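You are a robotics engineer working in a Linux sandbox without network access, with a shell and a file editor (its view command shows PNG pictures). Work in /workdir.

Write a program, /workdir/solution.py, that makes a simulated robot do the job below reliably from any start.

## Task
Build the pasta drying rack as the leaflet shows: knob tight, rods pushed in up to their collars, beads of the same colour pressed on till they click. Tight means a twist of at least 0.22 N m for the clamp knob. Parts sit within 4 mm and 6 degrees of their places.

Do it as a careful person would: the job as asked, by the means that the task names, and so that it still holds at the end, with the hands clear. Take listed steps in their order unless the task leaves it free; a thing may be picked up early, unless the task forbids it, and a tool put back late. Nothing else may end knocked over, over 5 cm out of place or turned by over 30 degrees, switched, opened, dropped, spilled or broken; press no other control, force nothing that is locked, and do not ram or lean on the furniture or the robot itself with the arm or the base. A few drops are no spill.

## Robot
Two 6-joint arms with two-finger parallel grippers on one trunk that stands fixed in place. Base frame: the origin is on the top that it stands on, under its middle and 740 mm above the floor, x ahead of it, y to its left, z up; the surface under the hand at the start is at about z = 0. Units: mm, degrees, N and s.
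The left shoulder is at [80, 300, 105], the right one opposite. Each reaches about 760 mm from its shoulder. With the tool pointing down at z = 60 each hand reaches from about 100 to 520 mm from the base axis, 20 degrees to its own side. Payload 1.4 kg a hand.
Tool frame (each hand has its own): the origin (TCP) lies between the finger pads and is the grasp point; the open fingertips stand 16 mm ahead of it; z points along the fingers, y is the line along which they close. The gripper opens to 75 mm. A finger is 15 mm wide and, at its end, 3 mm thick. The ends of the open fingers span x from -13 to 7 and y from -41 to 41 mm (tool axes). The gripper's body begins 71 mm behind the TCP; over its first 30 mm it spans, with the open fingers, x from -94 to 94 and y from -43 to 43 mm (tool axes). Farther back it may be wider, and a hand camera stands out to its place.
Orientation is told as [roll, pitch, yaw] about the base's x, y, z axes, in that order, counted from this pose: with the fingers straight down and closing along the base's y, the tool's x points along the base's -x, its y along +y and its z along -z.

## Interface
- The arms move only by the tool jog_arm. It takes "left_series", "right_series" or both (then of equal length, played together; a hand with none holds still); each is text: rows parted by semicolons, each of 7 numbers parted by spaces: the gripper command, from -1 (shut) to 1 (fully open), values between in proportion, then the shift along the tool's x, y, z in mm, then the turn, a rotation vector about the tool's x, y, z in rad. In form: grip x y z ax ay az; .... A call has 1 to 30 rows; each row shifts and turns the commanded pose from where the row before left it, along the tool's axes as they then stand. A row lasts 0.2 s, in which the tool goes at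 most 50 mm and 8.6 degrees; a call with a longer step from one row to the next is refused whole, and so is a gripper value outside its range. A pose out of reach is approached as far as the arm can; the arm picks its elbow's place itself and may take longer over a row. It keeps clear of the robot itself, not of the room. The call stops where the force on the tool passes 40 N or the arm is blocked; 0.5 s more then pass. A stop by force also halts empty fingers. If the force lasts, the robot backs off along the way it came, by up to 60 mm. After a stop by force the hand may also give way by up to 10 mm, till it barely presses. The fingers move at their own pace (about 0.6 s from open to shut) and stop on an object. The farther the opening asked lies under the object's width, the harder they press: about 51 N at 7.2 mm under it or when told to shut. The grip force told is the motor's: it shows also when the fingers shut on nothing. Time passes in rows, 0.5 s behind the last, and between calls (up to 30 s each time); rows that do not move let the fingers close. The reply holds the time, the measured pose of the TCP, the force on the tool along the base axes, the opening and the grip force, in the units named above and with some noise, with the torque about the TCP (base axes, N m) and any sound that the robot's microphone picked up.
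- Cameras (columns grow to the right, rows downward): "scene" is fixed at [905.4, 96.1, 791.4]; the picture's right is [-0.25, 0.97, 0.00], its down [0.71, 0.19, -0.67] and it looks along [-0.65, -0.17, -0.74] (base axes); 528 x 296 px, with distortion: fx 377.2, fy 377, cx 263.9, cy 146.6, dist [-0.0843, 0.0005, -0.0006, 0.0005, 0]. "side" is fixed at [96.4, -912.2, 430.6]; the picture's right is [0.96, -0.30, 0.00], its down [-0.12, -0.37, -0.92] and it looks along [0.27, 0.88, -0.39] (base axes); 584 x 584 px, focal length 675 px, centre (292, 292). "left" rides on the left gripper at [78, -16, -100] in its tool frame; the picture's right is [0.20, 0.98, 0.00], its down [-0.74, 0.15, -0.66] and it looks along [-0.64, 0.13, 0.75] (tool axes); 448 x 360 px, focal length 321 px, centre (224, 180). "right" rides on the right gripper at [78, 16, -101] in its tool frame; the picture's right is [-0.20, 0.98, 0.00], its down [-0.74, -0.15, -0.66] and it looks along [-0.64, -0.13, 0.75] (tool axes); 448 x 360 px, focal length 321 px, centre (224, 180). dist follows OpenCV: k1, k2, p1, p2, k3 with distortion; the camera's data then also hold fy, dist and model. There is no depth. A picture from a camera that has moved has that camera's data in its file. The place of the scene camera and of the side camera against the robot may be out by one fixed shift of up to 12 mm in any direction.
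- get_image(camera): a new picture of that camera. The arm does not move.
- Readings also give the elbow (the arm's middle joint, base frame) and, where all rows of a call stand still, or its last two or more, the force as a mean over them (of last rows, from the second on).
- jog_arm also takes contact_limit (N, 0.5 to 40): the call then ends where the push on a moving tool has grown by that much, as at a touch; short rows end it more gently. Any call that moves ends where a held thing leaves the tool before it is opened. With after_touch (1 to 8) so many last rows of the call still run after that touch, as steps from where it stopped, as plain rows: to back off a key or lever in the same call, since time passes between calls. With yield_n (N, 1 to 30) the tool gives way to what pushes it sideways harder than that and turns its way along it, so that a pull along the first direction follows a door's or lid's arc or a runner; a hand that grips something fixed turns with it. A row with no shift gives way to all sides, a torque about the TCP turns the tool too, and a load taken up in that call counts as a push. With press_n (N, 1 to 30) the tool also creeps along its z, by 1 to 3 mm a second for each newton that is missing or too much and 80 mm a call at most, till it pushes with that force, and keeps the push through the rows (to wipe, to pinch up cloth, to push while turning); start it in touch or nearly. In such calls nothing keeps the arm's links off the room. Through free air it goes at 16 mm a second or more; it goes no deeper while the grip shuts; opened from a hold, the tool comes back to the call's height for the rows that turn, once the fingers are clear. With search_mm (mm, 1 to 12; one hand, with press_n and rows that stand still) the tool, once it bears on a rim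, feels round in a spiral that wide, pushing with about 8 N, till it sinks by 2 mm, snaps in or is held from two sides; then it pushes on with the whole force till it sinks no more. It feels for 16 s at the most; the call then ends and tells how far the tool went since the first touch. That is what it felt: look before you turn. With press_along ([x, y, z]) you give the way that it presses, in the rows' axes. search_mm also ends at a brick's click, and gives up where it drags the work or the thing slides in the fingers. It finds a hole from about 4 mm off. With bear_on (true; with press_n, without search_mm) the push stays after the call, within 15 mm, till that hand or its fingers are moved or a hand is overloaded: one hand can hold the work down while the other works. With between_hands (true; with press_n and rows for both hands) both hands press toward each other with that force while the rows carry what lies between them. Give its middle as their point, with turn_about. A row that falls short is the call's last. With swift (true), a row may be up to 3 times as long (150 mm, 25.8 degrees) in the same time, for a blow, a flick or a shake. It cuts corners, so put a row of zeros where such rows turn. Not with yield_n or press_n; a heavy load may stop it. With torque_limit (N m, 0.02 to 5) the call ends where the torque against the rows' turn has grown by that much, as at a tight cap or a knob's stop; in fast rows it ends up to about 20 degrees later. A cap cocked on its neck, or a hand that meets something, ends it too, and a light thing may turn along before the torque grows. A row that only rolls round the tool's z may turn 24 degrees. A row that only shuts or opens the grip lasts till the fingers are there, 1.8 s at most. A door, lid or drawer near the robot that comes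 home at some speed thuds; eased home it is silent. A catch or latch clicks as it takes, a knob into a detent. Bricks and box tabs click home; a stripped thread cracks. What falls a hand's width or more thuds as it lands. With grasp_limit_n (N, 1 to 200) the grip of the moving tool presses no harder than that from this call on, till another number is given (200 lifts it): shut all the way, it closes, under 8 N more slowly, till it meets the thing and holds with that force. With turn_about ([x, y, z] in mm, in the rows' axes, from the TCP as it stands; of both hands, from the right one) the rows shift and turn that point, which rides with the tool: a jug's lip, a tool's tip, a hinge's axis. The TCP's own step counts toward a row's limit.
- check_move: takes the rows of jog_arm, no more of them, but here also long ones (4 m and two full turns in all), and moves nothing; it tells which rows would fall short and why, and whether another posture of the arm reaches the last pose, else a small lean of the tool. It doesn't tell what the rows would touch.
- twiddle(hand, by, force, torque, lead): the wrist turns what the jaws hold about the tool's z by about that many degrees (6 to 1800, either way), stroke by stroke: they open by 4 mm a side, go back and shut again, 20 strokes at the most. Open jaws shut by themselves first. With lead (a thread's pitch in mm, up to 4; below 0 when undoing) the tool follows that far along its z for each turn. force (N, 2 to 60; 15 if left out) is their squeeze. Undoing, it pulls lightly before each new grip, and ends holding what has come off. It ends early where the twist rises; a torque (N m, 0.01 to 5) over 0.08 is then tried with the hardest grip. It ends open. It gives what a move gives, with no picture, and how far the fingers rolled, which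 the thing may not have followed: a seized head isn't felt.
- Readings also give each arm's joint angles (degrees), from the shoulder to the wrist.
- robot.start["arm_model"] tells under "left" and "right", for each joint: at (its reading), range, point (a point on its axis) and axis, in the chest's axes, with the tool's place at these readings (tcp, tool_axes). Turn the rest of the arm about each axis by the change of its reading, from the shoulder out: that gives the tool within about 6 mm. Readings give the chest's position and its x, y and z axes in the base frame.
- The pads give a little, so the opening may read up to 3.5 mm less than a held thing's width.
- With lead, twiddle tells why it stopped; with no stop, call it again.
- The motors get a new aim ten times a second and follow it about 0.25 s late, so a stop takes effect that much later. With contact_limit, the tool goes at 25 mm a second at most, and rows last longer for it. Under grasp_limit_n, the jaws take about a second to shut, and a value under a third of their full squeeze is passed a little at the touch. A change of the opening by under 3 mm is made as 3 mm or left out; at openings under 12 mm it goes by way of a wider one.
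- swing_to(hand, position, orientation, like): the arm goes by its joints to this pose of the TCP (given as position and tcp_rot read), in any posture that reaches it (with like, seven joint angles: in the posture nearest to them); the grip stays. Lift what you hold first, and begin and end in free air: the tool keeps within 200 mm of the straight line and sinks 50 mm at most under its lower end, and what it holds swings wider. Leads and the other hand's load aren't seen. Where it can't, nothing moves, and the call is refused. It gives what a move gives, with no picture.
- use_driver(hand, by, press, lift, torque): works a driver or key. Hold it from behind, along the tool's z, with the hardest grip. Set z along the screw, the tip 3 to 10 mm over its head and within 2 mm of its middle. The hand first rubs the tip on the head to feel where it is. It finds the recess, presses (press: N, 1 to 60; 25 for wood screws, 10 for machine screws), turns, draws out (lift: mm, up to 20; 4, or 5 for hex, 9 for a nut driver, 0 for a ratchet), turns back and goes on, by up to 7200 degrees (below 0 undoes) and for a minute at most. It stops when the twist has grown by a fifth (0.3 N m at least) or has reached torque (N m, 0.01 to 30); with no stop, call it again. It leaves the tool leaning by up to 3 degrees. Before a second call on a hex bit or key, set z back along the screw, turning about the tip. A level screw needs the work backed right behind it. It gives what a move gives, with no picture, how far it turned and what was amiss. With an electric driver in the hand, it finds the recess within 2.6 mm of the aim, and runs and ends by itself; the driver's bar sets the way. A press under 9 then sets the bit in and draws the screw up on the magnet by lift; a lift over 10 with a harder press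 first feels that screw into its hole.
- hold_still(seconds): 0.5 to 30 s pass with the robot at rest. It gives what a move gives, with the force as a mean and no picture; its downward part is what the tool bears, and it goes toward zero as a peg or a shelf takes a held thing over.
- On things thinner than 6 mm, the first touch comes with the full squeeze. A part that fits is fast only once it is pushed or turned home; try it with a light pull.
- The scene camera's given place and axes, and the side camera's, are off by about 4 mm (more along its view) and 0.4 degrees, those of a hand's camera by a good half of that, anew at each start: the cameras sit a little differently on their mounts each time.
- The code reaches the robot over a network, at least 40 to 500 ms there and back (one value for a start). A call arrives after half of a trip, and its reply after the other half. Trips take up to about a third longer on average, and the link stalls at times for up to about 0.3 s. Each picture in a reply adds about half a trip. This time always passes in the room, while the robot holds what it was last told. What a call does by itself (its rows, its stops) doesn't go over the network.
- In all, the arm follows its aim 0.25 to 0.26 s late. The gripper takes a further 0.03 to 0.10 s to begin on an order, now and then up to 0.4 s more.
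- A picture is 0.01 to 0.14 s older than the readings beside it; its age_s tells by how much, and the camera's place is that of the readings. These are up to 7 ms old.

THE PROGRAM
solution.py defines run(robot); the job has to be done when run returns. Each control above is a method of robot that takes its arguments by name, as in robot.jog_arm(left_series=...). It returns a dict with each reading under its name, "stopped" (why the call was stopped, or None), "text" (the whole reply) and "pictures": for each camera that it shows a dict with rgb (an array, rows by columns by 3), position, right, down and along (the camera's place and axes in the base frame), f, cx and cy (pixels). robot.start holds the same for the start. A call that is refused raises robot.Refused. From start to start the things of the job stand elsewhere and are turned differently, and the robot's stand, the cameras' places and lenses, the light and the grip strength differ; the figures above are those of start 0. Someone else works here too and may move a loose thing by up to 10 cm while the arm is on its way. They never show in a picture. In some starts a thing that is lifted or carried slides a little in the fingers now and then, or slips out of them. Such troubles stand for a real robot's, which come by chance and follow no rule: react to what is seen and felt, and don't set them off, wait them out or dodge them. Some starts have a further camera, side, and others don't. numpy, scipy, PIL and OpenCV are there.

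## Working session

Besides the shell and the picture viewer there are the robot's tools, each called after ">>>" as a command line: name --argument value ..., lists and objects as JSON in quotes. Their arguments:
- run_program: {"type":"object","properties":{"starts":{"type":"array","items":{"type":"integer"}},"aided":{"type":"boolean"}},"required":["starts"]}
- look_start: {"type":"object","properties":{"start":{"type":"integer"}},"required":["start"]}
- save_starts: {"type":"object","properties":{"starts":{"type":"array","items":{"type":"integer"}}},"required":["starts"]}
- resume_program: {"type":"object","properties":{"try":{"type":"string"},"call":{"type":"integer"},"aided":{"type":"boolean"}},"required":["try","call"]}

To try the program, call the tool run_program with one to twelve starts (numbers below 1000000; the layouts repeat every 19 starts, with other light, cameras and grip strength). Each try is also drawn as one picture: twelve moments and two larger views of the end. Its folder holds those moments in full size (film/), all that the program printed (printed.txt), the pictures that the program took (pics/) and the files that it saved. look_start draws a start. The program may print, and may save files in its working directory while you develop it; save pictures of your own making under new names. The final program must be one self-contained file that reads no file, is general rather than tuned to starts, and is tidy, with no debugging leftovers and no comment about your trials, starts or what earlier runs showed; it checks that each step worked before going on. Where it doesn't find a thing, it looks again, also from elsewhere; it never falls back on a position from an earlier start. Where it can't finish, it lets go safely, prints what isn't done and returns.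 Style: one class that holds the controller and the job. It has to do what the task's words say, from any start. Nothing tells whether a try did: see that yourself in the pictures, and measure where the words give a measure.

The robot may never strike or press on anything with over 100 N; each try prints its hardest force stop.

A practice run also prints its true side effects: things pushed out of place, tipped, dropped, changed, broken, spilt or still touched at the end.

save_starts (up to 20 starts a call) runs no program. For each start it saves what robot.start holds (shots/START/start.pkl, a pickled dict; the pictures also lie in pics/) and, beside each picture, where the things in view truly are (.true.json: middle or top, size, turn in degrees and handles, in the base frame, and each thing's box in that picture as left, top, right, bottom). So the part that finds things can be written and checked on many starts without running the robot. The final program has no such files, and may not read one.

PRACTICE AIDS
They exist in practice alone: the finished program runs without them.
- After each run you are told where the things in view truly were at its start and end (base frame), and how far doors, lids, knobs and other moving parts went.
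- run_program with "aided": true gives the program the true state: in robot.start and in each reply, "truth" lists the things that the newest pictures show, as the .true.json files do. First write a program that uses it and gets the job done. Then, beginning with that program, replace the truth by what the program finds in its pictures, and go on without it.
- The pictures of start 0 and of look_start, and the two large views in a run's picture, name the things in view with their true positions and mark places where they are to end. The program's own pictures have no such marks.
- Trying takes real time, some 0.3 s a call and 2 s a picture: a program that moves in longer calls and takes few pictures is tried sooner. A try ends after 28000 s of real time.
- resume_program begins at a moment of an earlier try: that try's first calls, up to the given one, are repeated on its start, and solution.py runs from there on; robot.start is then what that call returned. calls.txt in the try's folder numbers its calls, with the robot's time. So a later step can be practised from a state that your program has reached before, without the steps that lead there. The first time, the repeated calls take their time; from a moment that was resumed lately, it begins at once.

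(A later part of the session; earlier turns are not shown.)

```bash
cd /workdir; cat src/j_job.py; cat src/g_find.py
```

```text
    # ------------------------------------------------------------ the job

    def rack_trouble(self, base, hands, limit):
        """How awkward the rest of the job is with the base at a pose and one of the hands for the beam.

        Over the limit it counts as infinite."""
        obstacles = [self.body(name) for name in ("leaflet", "mast") if self.known(name)]
        post = base @ SEATS["post"].local
        beam, total = post @ SEATS["beam"].local, 0
        parents = {"red rod": beam, "red bead": beam @ SEATS["red rod"].local, "blue rod": beam,
                   "blue bead": beam @ SEATS["blue rod"].local, "beam": post}
        for name, parent in parents.items():
            kind, least = kind_of(name), limit - total
            for (rank, grasp), hand in product(enumerate(kind.grasps), hands if name == "beam" else kind.hands):
                cost, _ = self.best_seat(hand, name, grasp, least - 0.7 * rank, parent, obstacles)
                least = min(least, cost + 0.7 * rank)
            total += least
            if total >= limit - 1e-6:
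                return np.inf
        return total

    def slide_way(self, goal):
        """Poses of the base, from where it is to a goal, along which it touches nothing; or None."""
        start, shape = self.place("base"), self.things["base"].shape
        others = self.solids(["base", *self.fitted])

        def room(T):
            return min(gap_between((shape, shifted(T, -2 * Z)), body, 10) for body in others)

        least = min(room(start), 6) - 0.5
        for corner in (blend(start, goal, 0.5), pose(goal[:3, 3], start[:3, :3]), pose(start[:3, 3], goal[:3, :3])):
            way = paced([start, corner, goal], 15)
            if room(goal) > 7 and all(room(T) > least for T in way):
                return way
        return None

    def best_base_way(self):
        """The way to a place where both hands can work on the rack; empty if the base is well enough where it is."""
        start, hands = self.place("base"), {hand for hand, _ in self.takes_of("beam")} or HANDS
        if np.isfinite(self.rack_trouble(start, hands, GOOD_RACK)):
            return []
        goals = [flat(x, y, 0, yaw) for x, y, yaw in grid(range(230, 400, 20), range(-90, 31, 20), range(-10, 26, 7))]
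        best = (3 * GOOD_RACK, [])
        for effort, i in sorted((size_of(offset(start, goal)) @ (0.03, 0.05), i) for i, goal in enumerate(goals)):
            if effort + EASIEST_RACK > best[0]:
                break
            way = self.slide_way(goals[i])
            if way:
                best = min(best, (effort + self.rack_trouble(goals[i], hands, best[0] - effort), way),
                           key=lambda choice: choice[0])
        return best[1]

    def drag_base(self, way):
        """Takes the post and slides the base along as much of a way as one grasp allows."""
        kind, post, best = kind_of("post"), self.things["post"].local, (0, 0, None, None)
        for hand, same, (rank, grasp) in product(HANDS, kind.sames, enumerate(kind.grasps)):
            obstacles, cost, count = self.obstacles(hand, ["post", "base", OTHER[hand]]), 0, 0
            if self.trouble(hand, [self.place("post") @ same @ grasp @ pose(-APPROACH * Z)], obstacles, 60) < 8:
                for T in way:
                    cost = max(cost, strain(self.arms[hand], T @ post @ same @ grasp)
                               + self.trouble(hand, [T @ post @ same @ grasp], obstacles, 60))
                    if cost > 8:
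                        break
                    count += 1
            best = max(best, (count, -cost - rank, hand, same @ grasp), key=lambda choice: choice[:2])
        count, _, hand, grasp = best
        need(count, "no hand can move the base")
        self.grip(hand, "post", grasp)
        held = inv(self.place("base")) @ self.place(hand)
        for first in range(0, count, 4):
            part = way[first:min(first + 4, count)]
            step = part[-1][:3, 3] - (self.place(hand) @ inv(held))[:3, 3]
            force = DRAG_FORCE * unit(step * (1, 1, 0)) * min(np.linalg.norm(step) / 20, 1) * (first + 4 < count)
            self.drive({hand: self.commands(hand, [T @ held for T in part], 8, force, point=inv(held)[:3, 3])})
        T = self.place(hand) @ inv(held)
        self.put_lying("base", flat(*T[:2, 3], 0, yaw_of(T)), 4, 3)
        self.release(hand)
        self.see_or_lose(hand, "post")

    def place_base(self):
        """Slides the base, if need be, till its length points away from the robot and there is room round it."""
        for _ in range(4):
            self.locate("base")
            if abs(wrap(yaw_of(self.place("base")) - 10)) > 90:
                self.put_lying("base", self.place("base") @ flat(0, 0, 0, 180), 2, 1)
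            way = self.best_base_way()
            if not way or (size_of(offset(way[0], way[-1])) < (15, 6)).all():
                return
            self.drag_base(way)

    def fit_beam(self):
        if "beam" not in self.fitted and "beam" not in self.holdings():
            self.locate("beam")
            self.place_base()
        self.fit("beam")

    def start_knob(self):
        """Sets the knob on the stud."""
        if "knob" not in self.fitted:
            hand, local = self.insert("knob")
            self.move(hand, self.tool_at("knob", local, KNOB_TRAVEL), 5, -SEATS["knob"].force * Z)
            self.release(hand, KNOB_TRAVEL)

    def knob_tool(self, yaw):
        return flat(*self.place("knob")[:3, 3], yaw) @ kind_of("knob").grasps[0]

    def knob_stroke(self):
        """The hand with the widest stroke on the knob, and the stroke's compass directions, clockwise."""
        strokes = []
        for hand, arm in self.arms.items():
            obstacles = self.obstacles(hand, [OTHER[hand], "post", "disc", "knob"])
            yaws = bearing(arm, self.place("knob")[:3, 3]) + np.arange(55, -56, -10)
            free = [self.trouble(hand, [self.knob_tool(yaw)], obstacles, 50) < 3 for yaw in yaws]
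            stretches = groupby(zip(yaws, free), lambda entry: entry[1])
            strokes += [(hand, [yaw for yaw, _ in stretch]) for good, stretch in stretches if good]
        need(strokes, "no hand can turn the knob")
        return max(strokes, key=lambda stroke: len(stroke[1]))

    def twist_on_knob(self, hand, reply):
        lever = (self.place(hand) - self.place("knob"))[:3, 3] / 1000
        return reply[hand + "_moment"][2] + np.cross(lever, self.arms[hand].force)[2]

    def swivel(self, hand, yaw, pace=45.0, force=(0, 0, 0), **options):
        """Turns the tool about the knob's axis to a compass direction."""
        turns = yaw + np.linspace(wrap(heading_of(self.place(hand)) - yaw), 0, 12)
        return self.drive({hand: self.commands(hand, [self.knob_tool(turn) for turn in turns], pace, force)}, **options)

    def wring(self, hand, yaws):
        """Turns the knob on in small steps, through one stroke at the most. Tells whether it is tight."""
        for yaw in np.arange(yaws[0] - 4, yaws[-1], -4):
            reply = self.move(hand, self.knob_tool(yaw), 20, -5 * Z)
            if self.twist_on_knob(hand, reply) > TIGHT and self.twist_on_knob(hand, self.pause(hand, 3)) > TIGHT:
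                return True
        return False

    def tighten_knob(self):
        """Turns the knob down stroke by stroke, and from the first resistance on in small steps till it is tight."""
        self.start_knob()
        self.renew_rack()
        hand, yaws = self.knob_stroke()
        knob, middle, snug, tight = self.things["knob"], np.mean(yaws), False, False
        self.make_room(hand)
        self.set_gap(hand, 48)
        need(self.travel(hand, self.knob_tool(middle) @ pose(-40 * Z)), "there is no way to the knob")
        for stroke in range(45):
            if stroke % 4 == 0 or snug:
                self.loosen("knob", doubt((0, 0, 0.7), 0))
                self.see_or_lose(hand, "knob")
            self.weigh(hand)
            if stroke == 0:
                self.move(hand, self.knob_tool(middle), 10)
            self.swivel(hand, yaws[0])
            self.settle(hand, self.knob_tool(yaws[0]), within=1.5, tries=1)
            self.set_gap(hand, 0)
            need(abs(self.arms[hand].gap - kind_of("knob").widths[0]) < 3, "the jaws missed the knob")
            if snug:
                tight = self.wring(hand, yaws)
            else:
                snug = not self.swivel(hand, yaws[-1], 40, -3 * Z * (stroke < 5), torque_limit=0.3)["done"]
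            sunk = wrap(yaws[0] - heading_of(self.place(hand))) / 360 * KNOB_PITCH
            knob.local = shifted(knob.local, -min(sunk, max(self.short_of_seat("knob"), 0)) * Z)
            if snug or stroke < 5:
                self.move(hand, self.place(hand))
            self.set_gap(hand, 48)
            if tight:
                break
        self.swivel(hand, middle)
        self.move(hand, self.place(hand) @ pose(-40 * Z), 10)
        need(tight, "the knob does not get tight")
        need(self.is_home("knob"), "the knob is stuck above the disc")

    def press_bead(self, name, rod):
        """Presses the bead and its rod together, one in each hand, harder and harder till it clicks.

        Where no click is heard, the bead must bear a light pull."""
        way, tools = self.place(rod)[:3, 1], {hand: self.place(hand) for hand in HANDS}
        points = {"left": self.things[name].local[:3, 3], "right": np.zeros(3)}
        for force in (3, 7, *range(11, SEATS[name].force + 1, 3), -4):
            reply = self.drive({hand: self.commands(hand, [tools[hand]], 5, sign * force * way, point=points[hand])
                                for hand, sign in (("left", -1), ("right", 1))})
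            if re.search("click|snap", str(reply.get("heard"))) or force < 0 and self.near_seat(name, 2, 3):
                self.fitted.add(name)
            strayed = max(size_of(offset(tools[hand], self.place(hand)))[0] for hand in HANDS) > 18
            if name in self.fitted or strayed or not (reply["done"] or "blocked" in str(reply["stopped"])):
                break
        self.drive({hand: self.commands(hand, [tools[hand] if force > 0 else self.place(hand)], 8) for hand in HANDS})
        need(name in self.fitted, f"the {name} did not click")

    def fit_bead(self, name):
        rod = SEATS[name].parent
        if name not in self.fitted:
            hand, local = self.bring(name)
            steady = self.take_hold(rod, STEADYING)
            self.enter(hand, name, local)
            self.press_bead(name, rod)
            self.release(hand)
            self.push_home(*steady)

    def put_down(self):
        """Lays down whatever the hands still hold; it then has to be looked for anew."""
        for name in self.holdings():
            self.lay_anew(name, list(product(HANDS, kind_of(name).holds)))
            self.things[name].lost = True

    def give_up(self):
        self.recover()
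        self.put_down()

    def attempt(self, step, *arguments):
        """Tries a step several times, from other sides and in tighter postures. Tells whether it has worked."""
        for count, self.swerve in enumerate((0, 0, 20, -20, 35, -35, 10, -10, 0, 25)):
            self.guard = SELF_GUARDS[count > 1]
            try:
                if count:
                    self.recover()
                if count in (3, 6):
                    self.put_down()
                step(*arguments)
                return True
            except Exception as error:
                print("Trouble:", error)
        return False

    def build(self):
        rods, beads = ([f"{colour} {kind}" for colour in COLOURS] for kind in ("rod", "bead"))
        steps = [("finding the parts", self.survey), ("post", self.fit, "post"), ("beam", self.fit_beam),
                 ("disc", self.fit, "disc"), ("knob", self.start_knob), ("tightening the knob", self.tighten_knob),
                 *((rod, self.fit, rod) for rod in rods), *((bead, self.fit_bead, bead) for bead in beads),
                 *((f"last check of the {rod}", self.fit, rod) for rod in rods)]
        while steps and self.attempt(*steps[0][1:]):
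            del steps[0]
        if steps:
            print("Not done:", ", ".join(step[0] for step in steps))
            self.attempt(self.give_up)
        for hand in HANDS:
            self.attempt(self.park, hand)

    # ------------------------------------------------------------ finding the things

    def lookout(self, hand, turn):
        """A posture high up and near the arm's foot, turned toward the other arm."""
        arm = self.arms[hand]
        turn *= -np.sign(arm.foot[1])
        return solve_joints(arm, pose(arm.foot + spin(Z, turn) @ (190, 0, 205), heading(turn, 11)))

    def scene_shot(self):
        """A picture of the fixed camera, and the bodies of the arms in it."""
        return (self.robot.get_image(camera="scene")["pictures"]["scene"],
                [body for hand, arm in self.arms.items() for body in self.bodies(hand, arm.q)])

    def overview(self, shots):
        view = new_view(patched(shots))
        view.camera, view.hand, view.bodies = "scene camera", None, []
        return view

    def look_round(self):
        """Lifts the hands and turns them over the table. Gives the fixed camera's view and each hand's views."""
        shots, views = [self.scene_shot()], {hand: [] for hand in HANDS}
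        for hand, arm in self.arms.items():
            if arm.reading[2, 3] < 190:
                self.move(hand, pose((*arm.reading[:2, 3], 230), heading(0, 28)), 30)
            self.swing(hand, [arm.q, self.lookout(hand, -25)])
        for hand, arm in self.arms.items():
            for turn in (58, 30, 0):
                self.swing(hand, [arm.q, self.lookout(hand, turn - abs(self.swerve) / 3)])
                views[hand].append(self.picture(hand))
                if turn == 58:
                    shots.append(self.scene_shot())
        return self.overview(shots), views

    def survey(self):
        """Finds the trays, the leaflet and the parts, and learns the arms' errors on the way.

        Till the post is found, the hands keep clear of the tray's pocket for it."""
        overview, views = self.look_round()
        self.take_bearings(overview, views)
        self.locate("tray")
        self.put("post", "tray", pose(TRAY_POCKET), doubt(0, 0))
        self.things["post"].lost = True
        self.locate("holder")
        self.locate("base")
        rods = self.views_of("right", self.place("holder"), ((None, 5, 0, 0), (50, 15, 0, 0), (-35, 15, 0, 0)))
        parts = self.views_of("left", self.place("tray"), ((None, 5, -30, 0), (-50, 15, 0, -40), (20, 15, 40, 0)))
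        self.find_parts(rods, parts, [overview, *views["left"]])

    def views_of(self, hand, T, ways):
        views = []
        for toward, lean, x, y in ways:
            if self.go_see(hand, apply(T, (x, y, 20)), 285, toward, lean, 140):
                views.append(self.picture(hand))
        return views

    def take_bearings(self, overview, views):
        for name in ("base", "tray", "holder"):
            self.find([overview], name, *REGIONS[name])
        for hand in HANDS:
            names = [name for name in ("base", "tray") if self.known(name)]
            need(names, "neither the base nor the tray shows in the overview")
            for view in views[hand]:
                self.track(self.recall(view), hand + " fingers")
            tilt = pose(R=search_tilt(views[hand], [self.body(name) for name in names]))
            guesses = [{name: inv(view.T @ tilt) @ self.place(name) for name in names} for view in views[hand]]
            for view, guess in zip(views[hand], guesses):
                for name in names:
                    self.track(self.recall(view), name, view.T @ guess[name], 0.6)
        both = views["left"] + views["right"]
        for name, region in REGIONS.items():
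            if not self.known(name):
                self.find(both, name, *region)

    def find_parts(self, rods, parts, afar):
        holder = self.place("holder")
        in_holder = new_rest(RESTS["rod"][0].T[2, 3], yaw_of(holder) + np.array([-3, 0, 3]))
        for colour in HOLES:
            self.find(rods, colour + " rod", holder[:3, 3], 100, [HOLDER_TOP], [in_holder])
        self.confirm(rods, "holder")
        for name in ("beam", *(colour + " bead" for colour in HOLES), "disc", "knob"):
            self.find(parts, name, self.place("tray")[:3, 3], 140, [TRAY_TOP])
        self.confirm(parts, "tray")
        if not self.find([*parts, *afar[1:]], "post", self.place("post")[:3, 3], 6, [TRAY_TOP]):
            self.find([*parts, *afar], "post", self.place("tray")[:3, 3], 130, [TRAY_TOP])

    def confirm(self, views, name):
        """Improves a stand's estimate by near views, and searches them anew if most of them disagree with it."""
        seen = [self.track(self.recall(view), name) for view in views]
        if seen.count(False) > seen.count(True):
            self.find(views, name, self.place(name)[:3, 3], 50)

    def search_at(self, views, name, spot, reach):
        """Searches views for a thing that lies near a spot in any way."""
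        levels = {level for step in grid(*[(-reach, 0, reach)] * 2, 0) for level in self.ground(spot + step, name)}
        rests = rests_of(name)
        if name == "base" and self.things[name].local is not None:
            rests = [new_rest(0, yaw_of(self.place(name)) + np.arange(-80, 90, 10), level=0)]
        return self.find(views, name, spot, reach, sorted(levels | {0}), rests)

    def look_for(self, name, spot):
        """Searches round a spot of the table, with the nearest free hand that can see it."""
        def effort(hand):
            return bool(self.arms[hand].held), np.linalg.norm(self.arms[hand].foot - spot)

        for hand in sorted(HANDS, key=effort):
            self.make_room(hand)
            if self.go_see(hand, spot + 20 * Z, 320, None, 5, 130):
                views = [self.behold(hand)]
                found = self.search_at(views, name, spot, 150)
                return found and (name not in SEATS or self.look_closer(hand, views, name))
        return False

    def locate(self, name):
        """Searches for a thing whose place isn't known: where it was last, and from there on over the whole table."""
        if self.known(name):
            return
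        start = name if self.things[name].local is not None else "tray" if self.known("tray") else "right"
        last = self.place(start)[:3, 3] * (1, 1, 0)
        if name == "base" and self.fitted:
            for hand in set(HANDS) - set(self.holdings().values()):
                self.park(hand)
            if self.search_at([self.overview([self.scene_shot()])], name, last, 130):
                return
        spots = [last, *nearest_first(grid(range(150, 620, 150), range(-450, 451, 150), 0), last)]
        need(any(self.look_for(name, spot) for spot in spots), f"the {name} is nowhere to be seen")

    def look_closer(self, hand, views, name):
        """Makes sure of a part that has just been found, and of how it lies, from another side."""
        thing, first = self.things[name], self.place(name)
        middle = apply(first, thing.shape.centre)
        if self.go_see(hand, middle, 190 + thing.shape.radius, bearing(self.arms[hand], middle) + 35, 15, 125):
            thing.lost = True
            return self.search_at([*views, self.behold(hand)], name, first[:3, 3], 30)
        return True
```

```bash
cd /workdir; cut -c1-200 runs/038_start123/calls.txt | tail -90; ls runs/038_start123/pics | tail -n +150 | grep png
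```

```text
118 311.4 s jog_arm
119 313.5 s jog_arm
120 314.0 s get_image
121 318.1 s jog_arm
122 323.5 s jog_arm
123 328.0 s jog_arm
124 328.4 s get_image
125 329.3 s get_image
126 332.0 s jog_arm
127 332.4 s get_image
128 333.2 s get_image
129 335.8 s jog_arm
130 338.0 s jog_arm
131 338.4 s get_image
132 339.2 s get_image
133 342.9 s jog_arm
134 344.4 s jog_arm
135 344.9 s get_image
136 345.7 s get_image
137 348.0 s jog_arm
138 349.3 s jog_arm
139 351.7 s jog_arm
140 357.1 s jog_arm
141 358.2 s jog_arm
142 361.6 s jog_arm
143 362.0 s get_image
144 364.6 s jog_arm
145 365.1 s get_image
146 367.3 s jog_arm
147 369.1 s jog_arm
148 371.2 s jog_arm
149 371.6 s get_image
150 376.8 s jog_arm
151 380.9 s jog_arm
152 381.4 s get_image
153 382.2 s get_image
154 384.5 s jog_arm
155 386.6 s jog_arm
156 387.0 s get_image
157 387.8 s get_image
158 390.7 s jog_arm
159 392.2 s jog_arm
160 392.6 s get_image
161 393.4 s get_image
162 395.1 s jog_arm
163 396.4 s jog_arm
164 398.7 s jog_arm
165 402.5 s jog_arm
166 405.3 s jog_arm
167 405.7 s get_image
168 419.0 s jog_arm
169 419.4 s get_image
170 434.1 s jog_arm
171 434.5 s get_image
172 445.4 s jog_arm
173 445.8 s get_image
174 459.4 s jog_arm
175 459.9 s get_image
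176 471.0 s jog_arm
177 475.2 s jog_arm
178 475.6 s get_image
179 478.2 s jog_arm
180 478.6 s get_image
181 480.9 s jog_arm
182 482.7 s jog_arm
183 484.8 s jog_arm
184 485.2 s get_image
185 492.4 s jog_arm
186 492.7 s get_image
187 495.2 s jog_arm
188 496.9 s jog_arm
189 498.0 s jog_arm
190 499.3 s jog_arm
191 501.7 s jog_arm
192 502.1 s get_image
193 504.3 s jog_arm
194 508.2 s jog_arm
195 508.6 s get_image
196 521.8 s jog_arm
197 522.2 s get_image
198 530.6 s jog_arm
199 535.5 s jog_arm
200 540.0 s jog_arm
201 544.5 s jog_arm
202 549.1 s jog_arm
203 553.2 s jog_arm
204 557.7 s jog_arm
205 562.2 s jog_arm
206 566.2 s jog_arm
207 568.6 s jog_arm
```

View /workdir/runs/038_start123/film.png

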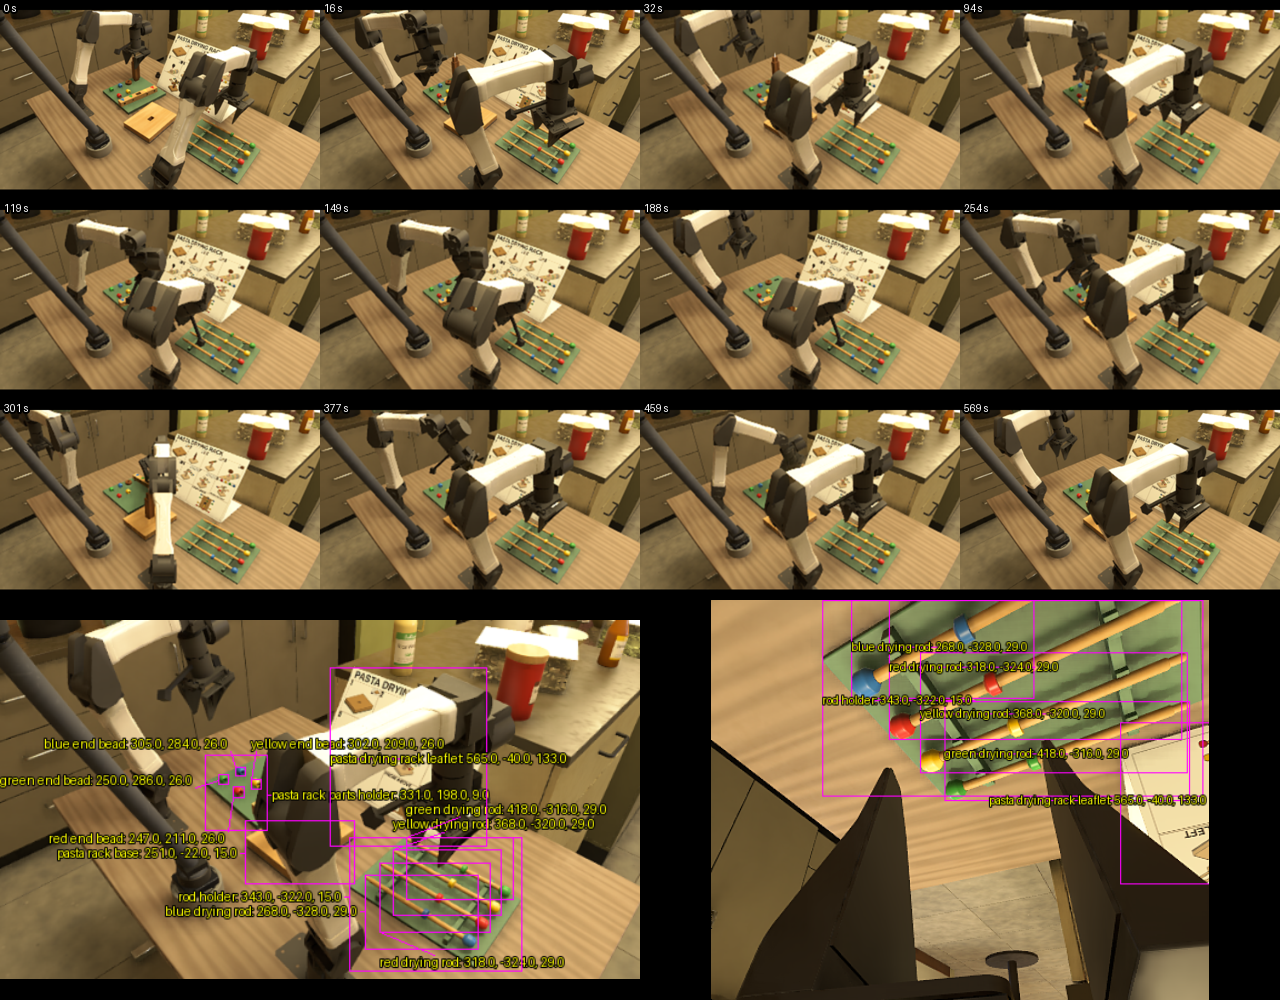

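```bash
cd /workdir; ls runs/038_start123/pics | grep png | tail -22; python3 - <<'E'
import cv2,glob,numpy as np
fs=sorted(glob.glob('runs/038_start123/pics/*left.png'))[-12:]
ims=[]
for f in fs:
    im=cv2.imread(f); cv2.putText(im,f.split('/')[-1][:3],(5,20),0,0.7,(0,255,255),2); ims.append(im)
rows=[np.hstack(ims[i:i+4]) for i in range(0,12,4)]
cv2.imwrite('v/a.png',np.vstack(rows))
E
```

```text
163_right.png
171_left.png
173_left.png
177_left.png
181_right.png
182_left.png
185_right.png
186_left.png
189_right.png
190_left.png
197_left.png
199_left.png
202_left.png
204_left.png
207_left.png
210_left.png
212_left.png
217_left.png
219_left.png
225_left.png
228_left.png
231_left.png
```

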